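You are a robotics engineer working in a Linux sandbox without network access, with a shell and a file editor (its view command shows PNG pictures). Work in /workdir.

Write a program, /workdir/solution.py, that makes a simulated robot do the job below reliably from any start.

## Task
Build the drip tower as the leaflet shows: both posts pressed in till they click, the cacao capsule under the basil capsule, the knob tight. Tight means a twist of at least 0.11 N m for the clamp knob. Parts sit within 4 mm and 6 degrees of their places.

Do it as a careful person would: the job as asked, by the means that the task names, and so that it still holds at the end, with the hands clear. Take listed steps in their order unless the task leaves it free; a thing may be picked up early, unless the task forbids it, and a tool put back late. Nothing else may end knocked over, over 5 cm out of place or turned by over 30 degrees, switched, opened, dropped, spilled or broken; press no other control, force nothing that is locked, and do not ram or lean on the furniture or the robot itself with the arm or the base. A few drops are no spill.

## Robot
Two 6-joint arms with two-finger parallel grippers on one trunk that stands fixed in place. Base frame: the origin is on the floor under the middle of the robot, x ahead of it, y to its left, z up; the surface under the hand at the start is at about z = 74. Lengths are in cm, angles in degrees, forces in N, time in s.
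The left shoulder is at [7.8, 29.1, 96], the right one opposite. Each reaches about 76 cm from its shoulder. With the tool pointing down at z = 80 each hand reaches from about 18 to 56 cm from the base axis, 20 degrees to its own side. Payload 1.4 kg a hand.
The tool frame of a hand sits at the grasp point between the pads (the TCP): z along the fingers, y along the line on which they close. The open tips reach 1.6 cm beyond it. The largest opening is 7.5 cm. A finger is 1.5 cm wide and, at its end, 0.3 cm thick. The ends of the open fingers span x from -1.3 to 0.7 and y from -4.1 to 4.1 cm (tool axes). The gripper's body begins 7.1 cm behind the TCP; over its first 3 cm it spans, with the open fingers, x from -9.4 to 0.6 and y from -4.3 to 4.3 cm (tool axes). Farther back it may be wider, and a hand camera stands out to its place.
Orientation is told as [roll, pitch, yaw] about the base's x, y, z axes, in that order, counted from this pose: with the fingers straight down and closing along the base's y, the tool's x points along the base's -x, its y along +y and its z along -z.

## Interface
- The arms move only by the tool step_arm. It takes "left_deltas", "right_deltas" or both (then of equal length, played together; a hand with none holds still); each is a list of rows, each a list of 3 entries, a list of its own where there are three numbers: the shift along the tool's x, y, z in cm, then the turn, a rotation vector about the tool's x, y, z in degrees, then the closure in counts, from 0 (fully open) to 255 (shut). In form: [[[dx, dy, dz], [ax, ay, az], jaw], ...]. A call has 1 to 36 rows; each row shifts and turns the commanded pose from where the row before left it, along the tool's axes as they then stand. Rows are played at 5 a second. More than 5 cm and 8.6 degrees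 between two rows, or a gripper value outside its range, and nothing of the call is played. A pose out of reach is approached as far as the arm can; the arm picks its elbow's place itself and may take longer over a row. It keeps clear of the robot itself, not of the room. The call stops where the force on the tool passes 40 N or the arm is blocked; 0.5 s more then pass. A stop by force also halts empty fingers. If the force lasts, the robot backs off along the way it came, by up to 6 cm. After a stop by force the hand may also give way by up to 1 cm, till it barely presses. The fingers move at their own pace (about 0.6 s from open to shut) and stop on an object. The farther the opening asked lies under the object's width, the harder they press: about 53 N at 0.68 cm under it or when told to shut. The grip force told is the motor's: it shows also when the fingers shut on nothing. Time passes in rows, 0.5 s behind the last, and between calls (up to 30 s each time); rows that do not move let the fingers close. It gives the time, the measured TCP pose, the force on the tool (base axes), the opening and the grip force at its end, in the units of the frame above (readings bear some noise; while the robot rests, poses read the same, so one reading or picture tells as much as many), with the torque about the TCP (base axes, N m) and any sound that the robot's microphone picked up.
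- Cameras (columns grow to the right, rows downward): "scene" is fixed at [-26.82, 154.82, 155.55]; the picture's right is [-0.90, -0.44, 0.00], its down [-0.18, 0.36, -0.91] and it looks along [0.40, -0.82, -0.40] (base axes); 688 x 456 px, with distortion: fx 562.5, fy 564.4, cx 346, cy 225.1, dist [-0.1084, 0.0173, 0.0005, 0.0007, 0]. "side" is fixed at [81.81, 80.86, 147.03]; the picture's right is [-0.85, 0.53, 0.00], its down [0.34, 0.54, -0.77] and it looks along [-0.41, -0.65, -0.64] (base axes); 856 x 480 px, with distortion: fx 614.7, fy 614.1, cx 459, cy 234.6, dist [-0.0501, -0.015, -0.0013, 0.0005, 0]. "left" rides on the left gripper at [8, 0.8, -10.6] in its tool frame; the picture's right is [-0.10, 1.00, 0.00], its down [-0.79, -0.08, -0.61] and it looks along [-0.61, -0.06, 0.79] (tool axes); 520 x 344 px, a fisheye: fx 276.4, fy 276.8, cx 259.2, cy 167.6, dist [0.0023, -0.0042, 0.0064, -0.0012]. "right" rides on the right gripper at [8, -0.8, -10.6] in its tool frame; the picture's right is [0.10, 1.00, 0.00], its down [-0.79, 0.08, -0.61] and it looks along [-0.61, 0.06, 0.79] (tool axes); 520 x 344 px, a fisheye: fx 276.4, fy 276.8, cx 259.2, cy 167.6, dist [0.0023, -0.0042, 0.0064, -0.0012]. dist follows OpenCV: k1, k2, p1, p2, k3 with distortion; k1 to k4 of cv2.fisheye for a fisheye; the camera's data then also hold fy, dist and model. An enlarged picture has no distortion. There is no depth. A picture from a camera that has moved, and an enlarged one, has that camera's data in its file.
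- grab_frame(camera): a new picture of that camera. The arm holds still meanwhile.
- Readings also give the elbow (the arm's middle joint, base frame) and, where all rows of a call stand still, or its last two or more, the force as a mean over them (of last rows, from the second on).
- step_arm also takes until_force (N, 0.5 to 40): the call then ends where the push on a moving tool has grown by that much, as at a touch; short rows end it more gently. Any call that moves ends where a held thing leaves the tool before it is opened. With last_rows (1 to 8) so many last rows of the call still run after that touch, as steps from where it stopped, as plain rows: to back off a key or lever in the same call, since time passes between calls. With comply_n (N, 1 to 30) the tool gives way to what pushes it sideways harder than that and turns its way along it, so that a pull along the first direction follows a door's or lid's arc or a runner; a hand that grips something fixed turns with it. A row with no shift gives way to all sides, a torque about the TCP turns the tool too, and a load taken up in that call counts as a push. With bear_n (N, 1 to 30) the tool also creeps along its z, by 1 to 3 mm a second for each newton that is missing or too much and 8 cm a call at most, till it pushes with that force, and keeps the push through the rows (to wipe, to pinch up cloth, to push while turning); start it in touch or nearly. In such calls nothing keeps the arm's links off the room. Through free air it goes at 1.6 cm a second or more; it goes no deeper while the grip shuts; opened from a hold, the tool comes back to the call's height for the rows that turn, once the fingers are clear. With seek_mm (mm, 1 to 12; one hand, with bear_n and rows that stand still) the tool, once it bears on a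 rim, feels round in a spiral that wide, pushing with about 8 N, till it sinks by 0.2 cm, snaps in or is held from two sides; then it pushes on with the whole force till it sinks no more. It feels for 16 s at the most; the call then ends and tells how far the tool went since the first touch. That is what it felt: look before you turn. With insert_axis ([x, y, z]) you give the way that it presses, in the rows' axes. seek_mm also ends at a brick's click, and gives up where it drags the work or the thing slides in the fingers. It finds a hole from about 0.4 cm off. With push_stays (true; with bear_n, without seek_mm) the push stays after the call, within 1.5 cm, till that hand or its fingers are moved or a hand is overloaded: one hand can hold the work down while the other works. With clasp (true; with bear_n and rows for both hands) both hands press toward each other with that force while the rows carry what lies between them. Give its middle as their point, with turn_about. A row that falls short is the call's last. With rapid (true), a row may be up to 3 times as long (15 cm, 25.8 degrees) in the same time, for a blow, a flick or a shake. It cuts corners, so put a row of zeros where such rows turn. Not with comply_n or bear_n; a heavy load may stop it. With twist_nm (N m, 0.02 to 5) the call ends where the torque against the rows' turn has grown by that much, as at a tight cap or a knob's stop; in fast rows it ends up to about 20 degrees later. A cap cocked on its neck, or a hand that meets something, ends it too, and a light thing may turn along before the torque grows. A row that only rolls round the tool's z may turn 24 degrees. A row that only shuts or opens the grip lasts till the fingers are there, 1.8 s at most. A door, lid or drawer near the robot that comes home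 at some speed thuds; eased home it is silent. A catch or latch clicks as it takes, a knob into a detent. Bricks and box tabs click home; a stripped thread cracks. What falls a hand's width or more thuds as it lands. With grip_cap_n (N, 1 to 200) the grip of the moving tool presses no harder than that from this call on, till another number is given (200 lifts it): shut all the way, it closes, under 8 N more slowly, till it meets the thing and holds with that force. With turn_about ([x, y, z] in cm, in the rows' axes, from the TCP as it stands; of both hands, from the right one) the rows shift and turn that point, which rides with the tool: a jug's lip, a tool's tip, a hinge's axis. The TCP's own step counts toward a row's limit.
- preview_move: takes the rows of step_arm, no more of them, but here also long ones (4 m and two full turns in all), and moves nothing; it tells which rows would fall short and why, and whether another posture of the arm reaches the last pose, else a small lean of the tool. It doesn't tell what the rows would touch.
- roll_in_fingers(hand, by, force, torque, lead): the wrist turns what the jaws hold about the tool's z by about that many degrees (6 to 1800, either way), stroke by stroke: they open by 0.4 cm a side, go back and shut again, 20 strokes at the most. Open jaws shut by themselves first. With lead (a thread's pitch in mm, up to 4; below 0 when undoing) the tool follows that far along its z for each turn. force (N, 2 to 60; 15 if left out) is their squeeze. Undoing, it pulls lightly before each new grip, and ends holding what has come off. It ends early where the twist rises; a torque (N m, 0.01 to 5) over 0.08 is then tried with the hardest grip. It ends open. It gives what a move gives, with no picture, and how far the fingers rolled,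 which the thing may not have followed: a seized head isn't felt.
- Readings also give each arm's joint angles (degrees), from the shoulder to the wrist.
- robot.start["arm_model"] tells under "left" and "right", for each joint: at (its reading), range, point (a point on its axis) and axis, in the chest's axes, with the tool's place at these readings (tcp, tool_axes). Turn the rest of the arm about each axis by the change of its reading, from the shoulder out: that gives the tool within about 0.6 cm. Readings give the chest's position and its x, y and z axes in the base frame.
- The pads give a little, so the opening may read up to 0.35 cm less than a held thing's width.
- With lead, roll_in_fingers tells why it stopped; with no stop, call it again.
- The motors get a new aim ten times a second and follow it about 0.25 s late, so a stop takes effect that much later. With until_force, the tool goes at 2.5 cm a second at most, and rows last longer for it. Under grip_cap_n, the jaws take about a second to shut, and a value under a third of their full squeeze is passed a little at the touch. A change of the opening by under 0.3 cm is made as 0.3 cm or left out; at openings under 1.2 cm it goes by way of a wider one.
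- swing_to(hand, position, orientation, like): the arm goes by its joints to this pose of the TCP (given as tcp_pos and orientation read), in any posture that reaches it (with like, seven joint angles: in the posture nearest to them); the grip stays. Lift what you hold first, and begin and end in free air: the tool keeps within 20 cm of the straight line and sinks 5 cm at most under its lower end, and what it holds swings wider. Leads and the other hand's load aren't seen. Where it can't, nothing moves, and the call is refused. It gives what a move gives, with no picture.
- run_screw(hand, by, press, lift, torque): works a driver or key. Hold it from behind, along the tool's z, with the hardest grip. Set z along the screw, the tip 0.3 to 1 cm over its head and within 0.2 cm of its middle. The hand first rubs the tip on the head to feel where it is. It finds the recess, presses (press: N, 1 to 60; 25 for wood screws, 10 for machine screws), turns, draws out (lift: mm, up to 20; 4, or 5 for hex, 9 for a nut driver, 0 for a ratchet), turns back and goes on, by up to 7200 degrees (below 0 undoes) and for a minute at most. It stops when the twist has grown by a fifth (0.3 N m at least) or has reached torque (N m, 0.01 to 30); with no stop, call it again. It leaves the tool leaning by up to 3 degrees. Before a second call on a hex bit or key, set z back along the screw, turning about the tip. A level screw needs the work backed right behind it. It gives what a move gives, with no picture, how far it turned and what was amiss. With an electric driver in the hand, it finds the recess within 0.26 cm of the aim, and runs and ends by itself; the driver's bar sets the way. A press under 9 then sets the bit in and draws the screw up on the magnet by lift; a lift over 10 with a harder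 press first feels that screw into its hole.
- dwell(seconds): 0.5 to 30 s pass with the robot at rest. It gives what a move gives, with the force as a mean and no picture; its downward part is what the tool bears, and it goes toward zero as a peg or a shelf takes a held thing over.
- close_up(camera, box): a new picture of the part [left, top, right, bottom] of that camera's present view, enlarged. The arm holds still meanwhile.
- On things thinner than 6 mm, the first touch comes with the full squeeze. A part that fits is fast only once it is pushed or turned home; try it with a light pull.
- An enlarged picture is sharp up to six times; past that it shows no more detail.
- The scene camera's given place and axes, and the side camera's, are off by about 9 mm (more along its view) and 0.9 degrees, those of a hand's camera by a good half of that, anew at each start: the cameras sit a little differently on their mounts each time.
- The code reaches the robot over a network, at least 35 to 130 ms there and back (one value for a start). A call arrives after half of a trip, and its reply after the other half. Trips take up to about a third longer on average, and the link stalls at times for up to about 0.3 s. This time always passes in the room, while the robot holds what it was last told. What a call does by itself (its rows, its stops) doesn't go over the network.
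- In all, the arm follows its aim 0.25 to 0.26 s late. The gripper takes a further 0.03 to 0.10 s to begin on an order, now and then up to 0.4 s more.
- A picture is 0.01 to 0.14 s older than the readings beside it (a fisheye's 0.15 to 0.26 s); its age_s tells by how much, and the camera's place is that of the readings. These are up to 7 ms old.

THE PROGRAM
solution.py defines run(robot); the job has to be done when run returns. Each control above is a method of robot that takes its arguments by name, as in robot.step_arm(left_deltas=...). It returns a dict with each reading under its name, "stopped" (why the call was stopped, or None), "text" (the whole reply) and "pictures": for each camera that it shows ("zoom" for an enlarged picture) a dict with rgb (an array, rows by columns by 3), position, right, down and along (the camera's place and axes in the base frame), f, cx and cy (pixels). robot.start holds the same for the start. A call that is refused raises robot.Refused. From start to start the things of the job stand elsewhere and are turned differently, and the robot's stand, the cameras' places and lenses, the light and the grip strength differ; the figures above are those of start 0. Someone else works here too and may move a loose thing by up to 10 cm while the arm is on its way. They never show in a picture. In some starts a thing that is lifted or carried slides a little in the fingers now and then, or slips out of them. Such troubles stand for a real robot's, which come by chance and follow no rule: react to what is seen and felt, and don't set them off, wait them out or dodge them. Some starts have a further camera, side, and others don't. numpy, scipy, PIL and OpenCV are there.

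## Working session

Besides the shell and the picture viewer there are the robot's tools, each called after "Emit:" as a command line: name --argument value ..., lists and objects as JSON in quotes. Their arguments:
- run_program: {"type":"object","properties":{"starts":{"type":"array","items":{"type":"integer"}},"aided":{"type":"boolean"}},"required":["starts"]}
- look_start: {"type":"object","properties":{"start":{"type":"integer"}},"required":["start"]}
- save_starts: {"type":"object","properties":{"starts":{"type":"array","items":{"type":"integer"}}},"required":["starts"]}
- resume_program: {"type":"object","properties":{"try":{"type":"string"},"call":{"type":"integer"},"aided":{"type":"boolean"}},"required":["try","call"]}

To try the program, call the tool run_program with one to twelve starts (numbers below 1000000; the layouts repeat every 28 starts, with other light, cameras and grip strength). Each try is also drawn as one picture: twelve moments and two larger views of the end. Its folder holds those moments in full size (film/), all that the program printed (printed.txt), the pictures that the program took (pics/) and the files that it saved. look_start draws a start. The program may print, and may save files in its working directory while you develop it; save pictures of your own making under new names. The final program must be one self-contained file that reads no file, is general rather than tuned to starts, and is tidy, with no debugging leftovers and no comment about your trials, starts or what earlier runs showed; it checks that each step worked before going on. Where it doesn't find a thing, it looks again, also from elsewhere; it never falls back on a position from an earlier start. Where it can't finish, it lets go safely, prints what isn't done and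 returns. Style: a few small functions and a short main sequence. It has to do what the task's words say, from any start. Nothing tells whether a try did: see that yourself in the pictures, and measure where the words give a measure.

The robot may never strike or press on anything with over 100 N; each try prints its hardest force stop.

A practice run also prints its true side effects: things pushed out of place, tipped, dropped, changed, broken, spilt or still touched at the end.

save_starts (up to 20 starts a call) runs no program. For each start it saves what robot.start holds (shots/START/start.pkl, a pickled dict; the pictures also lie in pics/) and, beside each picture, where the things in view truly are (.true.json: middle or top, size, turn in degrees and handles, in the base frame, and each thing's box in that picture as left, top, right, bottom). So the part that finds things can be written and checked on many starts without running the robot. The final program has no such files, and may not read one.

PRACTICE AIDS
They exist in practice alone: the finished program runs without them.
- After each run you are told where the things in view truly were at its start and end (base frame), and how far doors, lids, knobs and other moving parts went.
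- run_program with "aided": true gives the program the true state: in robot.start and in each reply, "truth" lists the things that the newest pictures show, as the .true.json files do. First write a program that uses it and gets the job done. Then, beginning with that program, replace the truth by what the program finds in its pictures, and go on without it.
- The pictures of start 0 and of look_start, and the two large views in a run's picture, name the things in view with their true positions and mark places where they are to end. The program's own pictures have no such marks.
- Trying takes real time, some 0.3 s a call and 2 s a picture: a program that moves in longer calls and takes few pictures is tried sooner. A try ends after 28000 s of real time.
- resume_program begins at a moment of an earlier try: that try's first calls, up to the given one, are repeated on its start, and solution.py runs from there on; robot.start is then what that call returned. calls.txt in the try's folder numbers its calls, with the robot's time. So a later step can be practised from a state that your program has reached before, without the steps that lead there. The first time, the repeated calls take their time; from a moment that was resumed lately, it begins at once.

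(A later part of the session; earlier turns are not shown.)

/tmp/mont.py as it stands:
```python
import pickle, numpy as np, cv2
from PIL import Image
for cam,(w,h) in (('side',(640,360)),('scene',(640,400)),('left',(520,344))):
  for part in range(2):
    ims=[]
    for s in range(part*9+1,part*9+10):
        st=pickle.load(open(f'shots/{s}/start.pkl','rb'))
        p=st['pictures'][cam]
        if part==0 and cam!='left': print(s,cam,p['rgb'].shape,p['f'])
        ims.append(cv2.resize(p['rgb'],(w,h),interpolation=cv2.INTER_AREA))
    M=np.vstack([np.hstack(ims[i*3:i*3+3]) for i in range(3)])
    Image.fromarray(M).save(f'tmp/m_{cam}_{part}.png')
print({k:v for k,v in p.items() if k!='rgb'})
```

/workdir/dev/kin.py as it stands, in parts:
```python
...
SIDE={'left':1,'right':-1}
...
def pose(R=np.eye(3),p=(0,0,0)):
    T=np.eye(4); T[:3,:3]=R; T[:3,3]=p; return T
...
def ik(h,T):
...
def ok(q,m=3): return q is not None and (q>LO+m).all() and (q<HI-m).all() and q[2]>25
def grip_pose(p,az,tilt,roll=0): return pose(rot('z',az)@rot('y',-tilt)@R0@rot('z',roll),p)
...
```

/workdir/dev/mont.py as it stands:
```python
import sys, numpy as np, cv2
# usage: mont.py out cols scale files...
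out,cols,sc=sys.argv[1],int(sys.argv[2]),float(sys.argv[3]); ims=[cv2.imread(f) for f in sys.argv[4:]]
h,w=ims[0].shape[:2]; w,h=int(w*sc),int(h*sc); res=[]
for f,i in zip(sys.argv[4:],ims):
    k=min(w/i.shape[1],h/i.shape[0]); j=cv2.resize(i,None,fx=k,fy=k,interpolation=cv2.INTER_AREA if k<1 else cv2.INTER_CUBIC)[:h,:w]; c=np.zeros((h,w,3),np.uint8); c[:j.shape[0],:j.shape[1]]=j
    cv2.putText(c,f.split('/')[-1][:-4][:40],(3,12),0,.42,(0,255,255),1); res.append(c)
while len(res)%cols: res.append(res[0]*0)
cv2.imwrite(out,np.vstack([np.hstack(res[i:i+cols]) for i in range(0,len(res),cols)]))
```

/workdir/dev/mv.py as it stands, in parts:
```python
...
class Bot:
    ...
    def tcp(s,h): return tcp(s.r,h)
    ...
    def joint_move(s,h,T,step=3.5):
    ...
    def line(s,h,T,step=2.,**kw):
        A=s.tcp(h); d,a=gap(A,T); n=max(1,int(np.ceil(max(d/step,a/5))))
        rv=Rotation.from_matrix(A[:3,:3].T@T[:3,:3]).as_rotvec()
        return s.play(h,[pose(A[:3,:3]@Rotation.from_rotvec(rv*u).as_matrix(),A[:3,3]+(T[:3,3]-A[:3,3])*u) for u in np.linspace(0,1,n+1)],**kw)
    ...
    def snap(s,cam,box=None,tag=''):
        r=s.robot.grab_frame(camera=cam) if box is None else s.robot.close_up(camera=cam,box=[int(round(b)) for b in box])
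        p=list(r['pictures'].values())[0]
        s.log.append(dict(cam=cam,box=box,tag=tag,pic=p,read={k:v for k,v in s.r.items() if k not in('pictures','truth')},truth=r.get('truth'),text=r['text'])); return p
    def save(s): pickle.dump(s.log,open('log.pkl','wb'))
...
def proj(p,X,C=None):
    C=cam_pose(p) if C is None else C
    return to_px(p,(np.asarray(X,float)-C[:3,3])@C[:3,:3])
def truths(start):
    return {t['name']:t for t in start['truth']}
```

View /workdir/tmp/a.png

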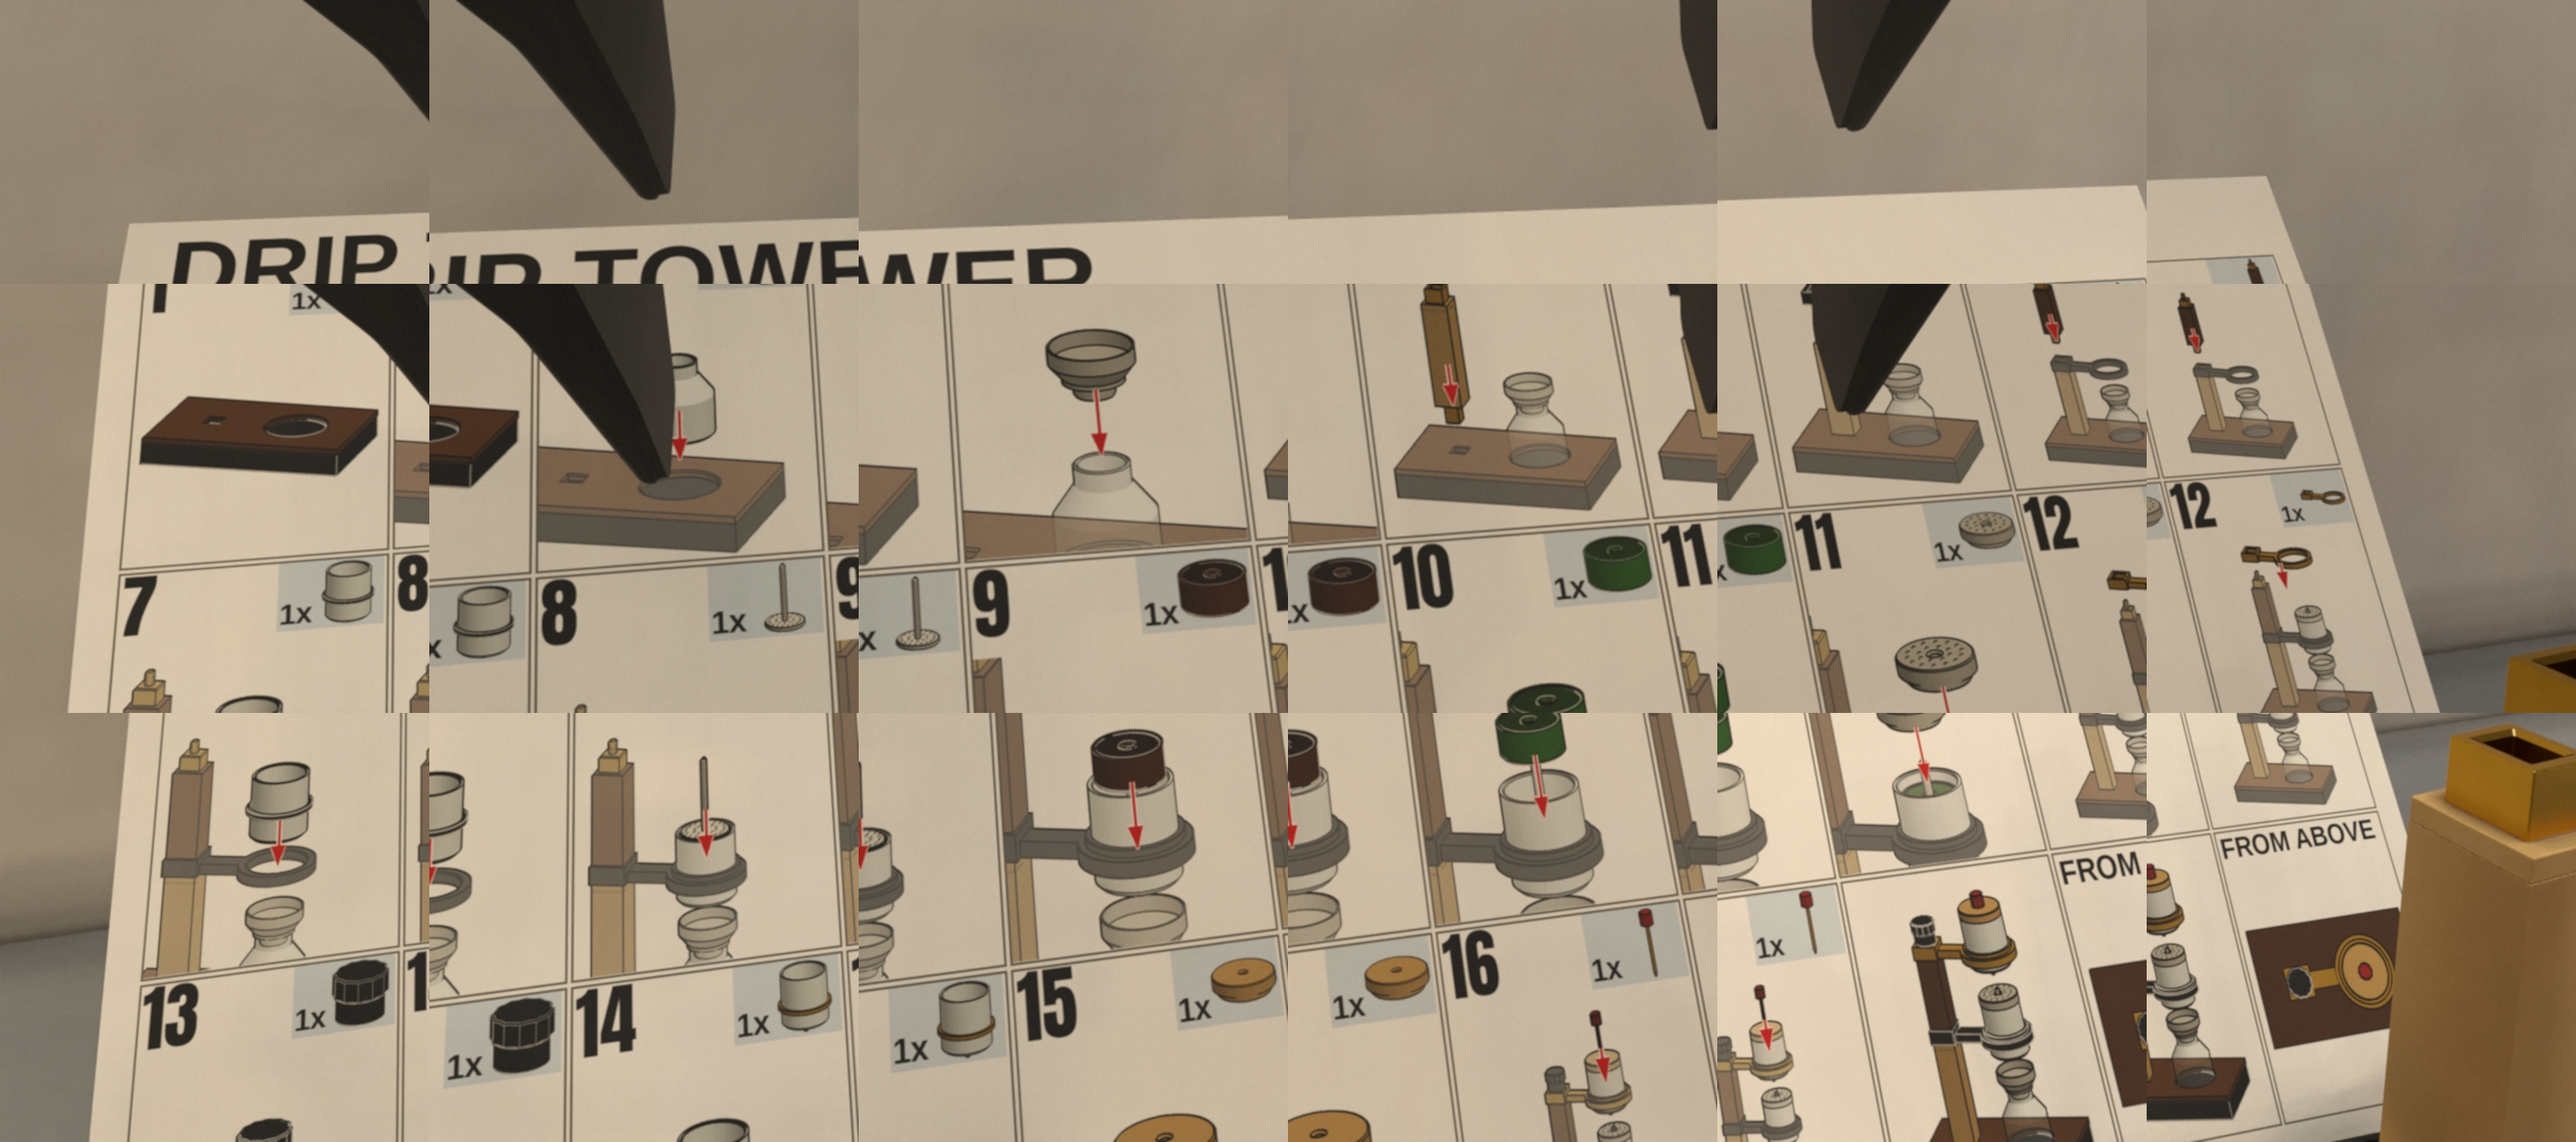

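View /workdir/tmp/scene.png

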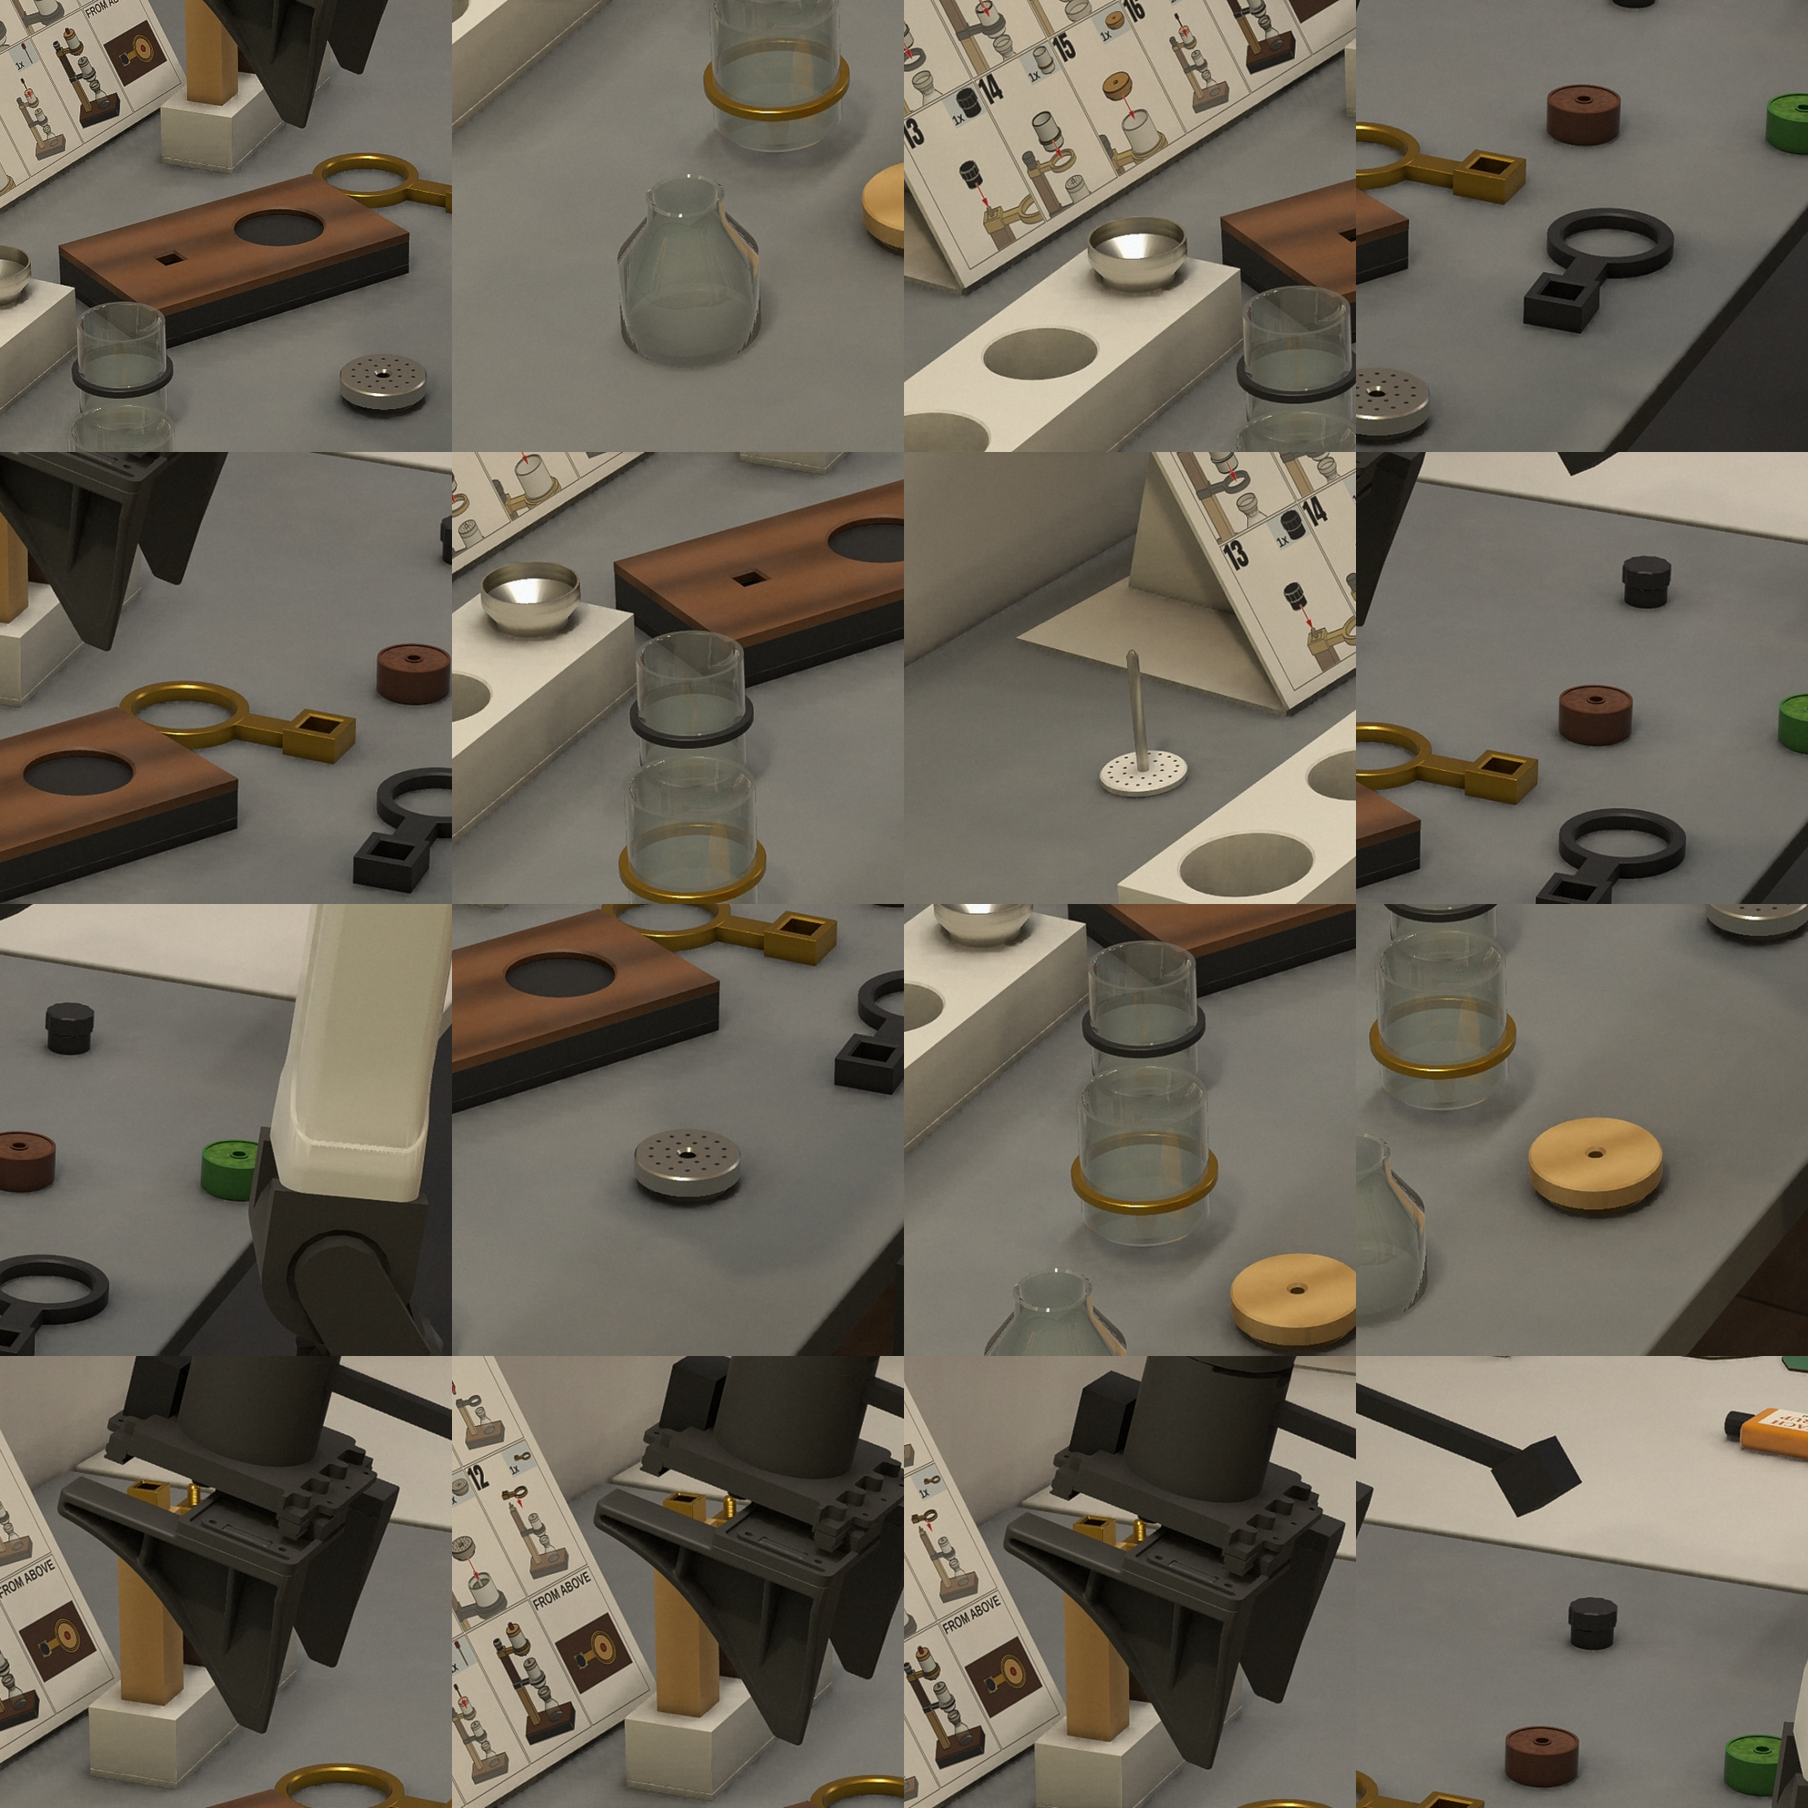

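```bash
cd /workdir
cat > solution.py <<'EOF'
import sys; sys.path.insert(0,'/workdir/dev')
from mv import *
def run(robot):
    b=Bot(robot); TR=truths(robot.start); rng=np.random.default_rng(int(robot.start['left_tcp_pos'][0]*100))
    pickle.dump(robot.start,open('start.pkl','wb'))
    B=np.array(TR['tower base']['centre'])
    try:
        for h,s in SIDE.items(): b.joint_move(h,grip_pose((25,50*s,103),45*s,10))
        for h,s in SIDE.items():
            n=0
            while n<22:
                P=np.array([rng.uniform(25,55),s*rng.uniform(-5,40),rng.uniform(88,108)])
                if P[2]<98 and (P[0]>42 or P[1]*s<0): continue
                d=B+[0,s*8,0]-P; az=np.degrees(np.arctan2(d[1],d[0]))+rng.uniform(-25,25); t=rng.uniform(-12,32)
                T=grip_pose(P,az,t,rng.uniform(-15,15)); q=ik(h,T)
                if not ok(q): continue
                C=T@pose(p=(8,0,-10.6)); v=B-C[:3,3]; v=T[:3,:3].T@v; a=np.degrees(np.arctan2(-v[0],v[2]))
                if not 8<a<34: continue
                cur=b.tcp(h)
                if cur[2,3]<97 and P[2]>=97:
                    U=cur.copy(); U[2,3]=98
                    if ok(ik(h,U)): b.line(h,U)
                b.joint_move(h,T); n+=1
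                b.robot.dwell(seconds=.5); b.r=b.robot.dwell(seconds=.5)
                b.snap(h,None,'full'); b.snap(h,[60,0,300,170],'z'); b.snap(h,[220,0,460,170],'z')
            b.joint_move(h,grip_pose((30,35*s,103),10*s,10)); b.joint_move(h,grip_pose((25,50*s,103),45*s,10))
        for cam in ('side','scene'):
            p=robot.start['pictures'][cam]; b.snap(cam,None,'full'); H,W=p['rgb'].shape[:2]
            for n,t in TR.items():
                u=proj(p,t['centre']); s=max(max(t['size'])*0.75*p['f']/np.linalg.norm(p['position']-t['centre']),H/12)
                try: b.snap(cam,np.clip([u[0]-s,u[1]-s,u[0]+s,u[1]+s],0,[W,H,W,H]),n)
                except robot.Refused as e: print(n,e)
    finally: b.save(); print(time.time()-b.t0)
EOF
```

```text
(no output)
```

Emit:
run_program --starts '[0,4,15]' --aided true

```text
start 0: the program ran to its end; ended at 235 s after 312 calls; force stops 0; side effects: none; picture: runs/007_start0/film.png
truly, at the start (base frame, cm): tower base middle [51.5, 11.1, 75.5], turned -119.0 degrees; small flask middle [37.4, 57.1, 77.2], turned -173.0 degrees; drip funnel middle [59.8, 27.5, 79.1], turned -89.0 degrees; small ring arm middle [32.3, 1.6, 74.8], turned -86.0 degrees; large ring arm middle [47.0, -6.2, 74.8], turned 0.0 degrees; infusion glass middle [48.3, 31.2, 77.4], turned -23.0 degrees; stem filter middle [74.6, 35.0, 77.6], turned -162.0 degrees; cacao capsule middle [39.9, -16.1, 75.1], turned -121.0 degrees; basil capsule middle [27.8, -20.6, 75.1], turned 75.0 degrees; drip spreader middle [35.9, 21.3, 74.8], turned -39.0 degrees; rum reservoir middle [41.4, 43.0, 77.7], turned -69.0 degrees; reservoir lid middle [32.2, 45.9, 74.8], turned 99.0 degrees; valve needle middle [63.7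, -19.6, 78.5], turned -86.0 degrees; long post middle [62.7, -6.6, 84.0], turned -86.0 degrees; short post middle [63.2, -13.0, 83.0], turned -86.0 degrees; clamp knob middle [44.9, -37.3, 75.3], turned -165.0 degrees
truly, at the end (base frame, cm): tower base middle [51.5, 11.1, 75.5], turned -119.0 degrees; small flask middle [37.4, 57.1, 77.2], turned -173.0 degrees; drip funnel middle [59.8, 27.5, 79.1], turned -89.0 degrees; small ring arm middle [32.3, 1.6, 74.8], turned -86.0 degrees; large ring arm middle [47.0, -6.2, 74.8], turned 0.0 degrees; infusion glass middle [48.3, 31.2, 77.4], turned -23.0 degrees; stem filter middle [74.6, 35.0, 77.6], turned -162.0 degrees; cacao capsule middle [39.9, -16.1, 75.1], turned -121.0 degrees; basil capsule middle [27.8, -20.6, 75.1], turned 75.0 degrees; drip spreader middle [35.9, 21.3, 74.8], turned -39.0 degrees; rum reservoir middle [41.4, 43.0, 77.7], turned -69.0 degrees; reservoir lid middle [32.2, 45.9, 74.8], turned 99.0 degrees; valve needle middle [63.7, -19.6, 78.5], turned -86.0 degrees; long post middle [62.7, -6.6, 84.0], turned -86.0 degrees; short post middle [63.2, -13.0, 83.0], turned -86.0 degrees; clamp knob middle [44.9, -37.3, 75.3], turned -165.0 degrees
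172.35707879066467

start 4: the program ran to its end; ended at 209 s after 313 calls; force stops 0; side effects: none; picture: runs/007_start4/film.png
truly, at the start (base frame, cm): tower base middle [54.6, 4.5, 75.5], turned -173.0 degrees; small flask middle [48.3, 18.7, 77.2], turned -19.0 degrees; drip funnel middle [57.2, 28.0, 79.1], turned -90.0 degrees; small ring arm middle [30.8, -1.0, 74.8], turned 20.0 degrees; large ring arm middle [50.7, -14.7, 74.8], turned -172.0 degrees; infusion glass middle [66.0, 25.9, 77.4], turned 65.0 degrees; stem filter middle [45.4, 40.7, 77.6], turned -148.0 degrees; cacao capsule middle [42.0, -27.7, 75.1], turned -114.0 degrees; basil capsule middle [55.4, -37.1, 75.1], turned -146.0 degrees; drip spreader middle [35.9, 9.0, 74.8], turned -85.0 degrees; rum reservoir middle [47.2, 52.4, 77.7], turned 30.0 degrees; reservoir lid middle [35.5, 20.7, 74.8], turned -146.0 degrees; valve needle middle [66.6, -20.3, 78.5], turned -99.0 degrees; long post middle [68.6, -7.4, 84.0], turned -99.0 degrees; short post middle [67.6, -13.8, 83.0], turned -99.0 degrees; clamp knob middle [30.8, -30.2, 75.3], turned 38.0 degrees
truly, at the end (base frame, cm): tower base middle [54.6, 4.5, 75.5], turned -173.0 degrees; small flask middle [48.3, 18.7, 77.2], turned -19.0 degrees; drip funnel middle [57.2, 28.0, 79.1], turned -90.0 degrees; small ring arm middle [30.8, -1.0, 74.8], turned 20.0 degrees; large ring arm middle [50.7, -14.7, 74.8], turned -172.0 degrees; infusion glass middle [66.0, 25.9, 77.4], turned 65.0 degrees; stem filter middle [45.4, 40.7, 77.6], turned -148.0 degrees; cacao capsule middle [42.0, -27.7, 75.1], turned -114.0 degrees; basil capsule middle [55.4, -37.1, 75.1], turned -146.0 degrees; drip spreader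 middle [35.9, 9.0, 74.8], turned -85.0 degrees; rum reservoir middle [47.2, 52.4, 77.7], turned 30.0 degrees; reservoir lid middle [35.5, 20.7, 74.8], turned -146.0 degrees; valve needle middle [66.6, -20.3, 78.5], turned -99.0 degrees; long post middle [68.6, -7.4, 84.0], turned -99.0 degrees; short post middle [67.6, -13.8, 83.0], turned -99.0 degrees; clamp knob middle [30.8, -30.2, 75.3], turned 38.0 degrees
164.64016556739807

start 15: the program ran to its end; ended at 231 s after 319 calls; force stops 0; side effects: none; picture: runs/007_start15/film.png
truly, at the start (base frame, cm): tower base middle [52.0, 2.2, 75.5], turned 75.0 degrees; small flask middle [31.1, 28.7, 77.2], turned 66.0 degrees; drip funnel middle [57.2, 23.0, 79.1], turned -90.0 degrees; small ring arm middle [33.0, -12.6, 74.8], turned 154.0 degrees; large ring arm middle [47.1, -18.8, 74.8], turned -100.0 degrees; infusion glass middle [66.3, 44.6, 77.4], turned -47.0 degrees; stem filter middle [65.5, 8.3, 77.6], turned -115.0 degrees; cacao capsule middle [51.1, -34.0, 75.1], turned -57.0 degrees; basil capsule middle [35.3, -28.5, 75.1], turned 25.0 degrees; drip spreader middle [43.8, 40.2, 74.8], turned 26.0 degrees; rum reservoir middle [47.0, 28.7, 77.7], turned 128.0 degrees; reservoir lid middle [35.0, 9.7, 74.8], turned 95.0 degrees; valve needle middle [66.8, -17.6, 78.5], turned -86.0 degrees; long post middle [65.9, -4.6, 84.0], turned -86.0 degrees; short post middle [66.3, -11.1, 83.0], turned -86.0 degrees; clamp knob middle [30.1, -35.5, 75.3], turned 148.0 degrees
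truly, at the end (base frame, cm): tower base middle [52.0, 2.2, 75.5], turned 75.0 degrees; small flask middle [31.1, 28.7, 77.2], turned 66.0 degrees; drip funnel middle [57.2, 23.0, 79.1], turned -90.0 degrees; small ring arm middle [33.0, -12.6, 74.8], turned 154.0 degrees; large ring arm middle [47.1, -18.8, 74.8], turned -100.0 degrees; infusion glass middle [66.3, 44.6, 77.4], turned -47.0 degrees; stem filter middle [65.5, 8.3, 77.6], turned -115.0 degrees; cacao capsule middle [51.1, -34.0, 75.1], turned -57.0 degrees; basil capsule middle [35.3, -28.5, 75.1], turned 25.0 degrees; drip spreader middle [43.8, 40.2, 74.8], turned 26.0 degrees; rum reservoir middle [47.0, 28.7, 77.7], turned 128.0 degrees; reservoir lid middle [35.0, 9.7, 74.8], turned 95.0 degrees; valve needle middle [66.8, -17.6, 78.5], turned -86.0 degrees; long post middle [65.9, -4.6, 84.0], turned -86.0 degrees; short post middle [66.3, -11.1, 83.0], turned -86.0 degrees; clamp knob middle [30.1, -35.5, 75.3], turned 148.0 degrees
186.7512230873108
```

```bash
cd /workdir; ls runs; df -h . | tail -1; du -sh runs
```

```text
002_start0
003_start0
004_start0
005_start0
006_start0
007_start0
007_start15
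007_start4
/dev/vda        252G  2.2G   79G   3% /
688M	runs
```

```bash
cd /workdir; cat > /tmp/v.py <<'EOF'
import sys,pickle,cv2,numpy as np
sys.path.insert(0,'dev'); from mv import *
L=pickle.load(open('runs/007_start4/log.pkl','rb')); st=pickle.load(open('runs/007_start4/start.pkl','rb')); TR=truths(st)
ims=[]
for l in L:
    if l['cam']=='side' and l['box'] is not None:
        p=l['pic']; t=TR[l['tag']]; u=proj(p,t['centre']); s=int(max(t['size'])*0.62*p['f']/np.linalg.norm(p['position']-t['centre']))+25
        im=cv2.getRectSubPix(p['rgb'][:,:,::-1].copy(),(2*s,2*s),tuple(map(float,u))); ims.append(cv2.resize(im,(380,380),interpolation=cv2.INTER_CUBIC))
while len(ims)%4: ims.append(ims[0]*0)
cv2.imwrite('tmp/a.png',np.vstack([np.hstack(ims[i:i+4]) for i in range(0,len(ims),4)]))
EOF
python3 /tmp/v.py
```

```text
(no output)
```

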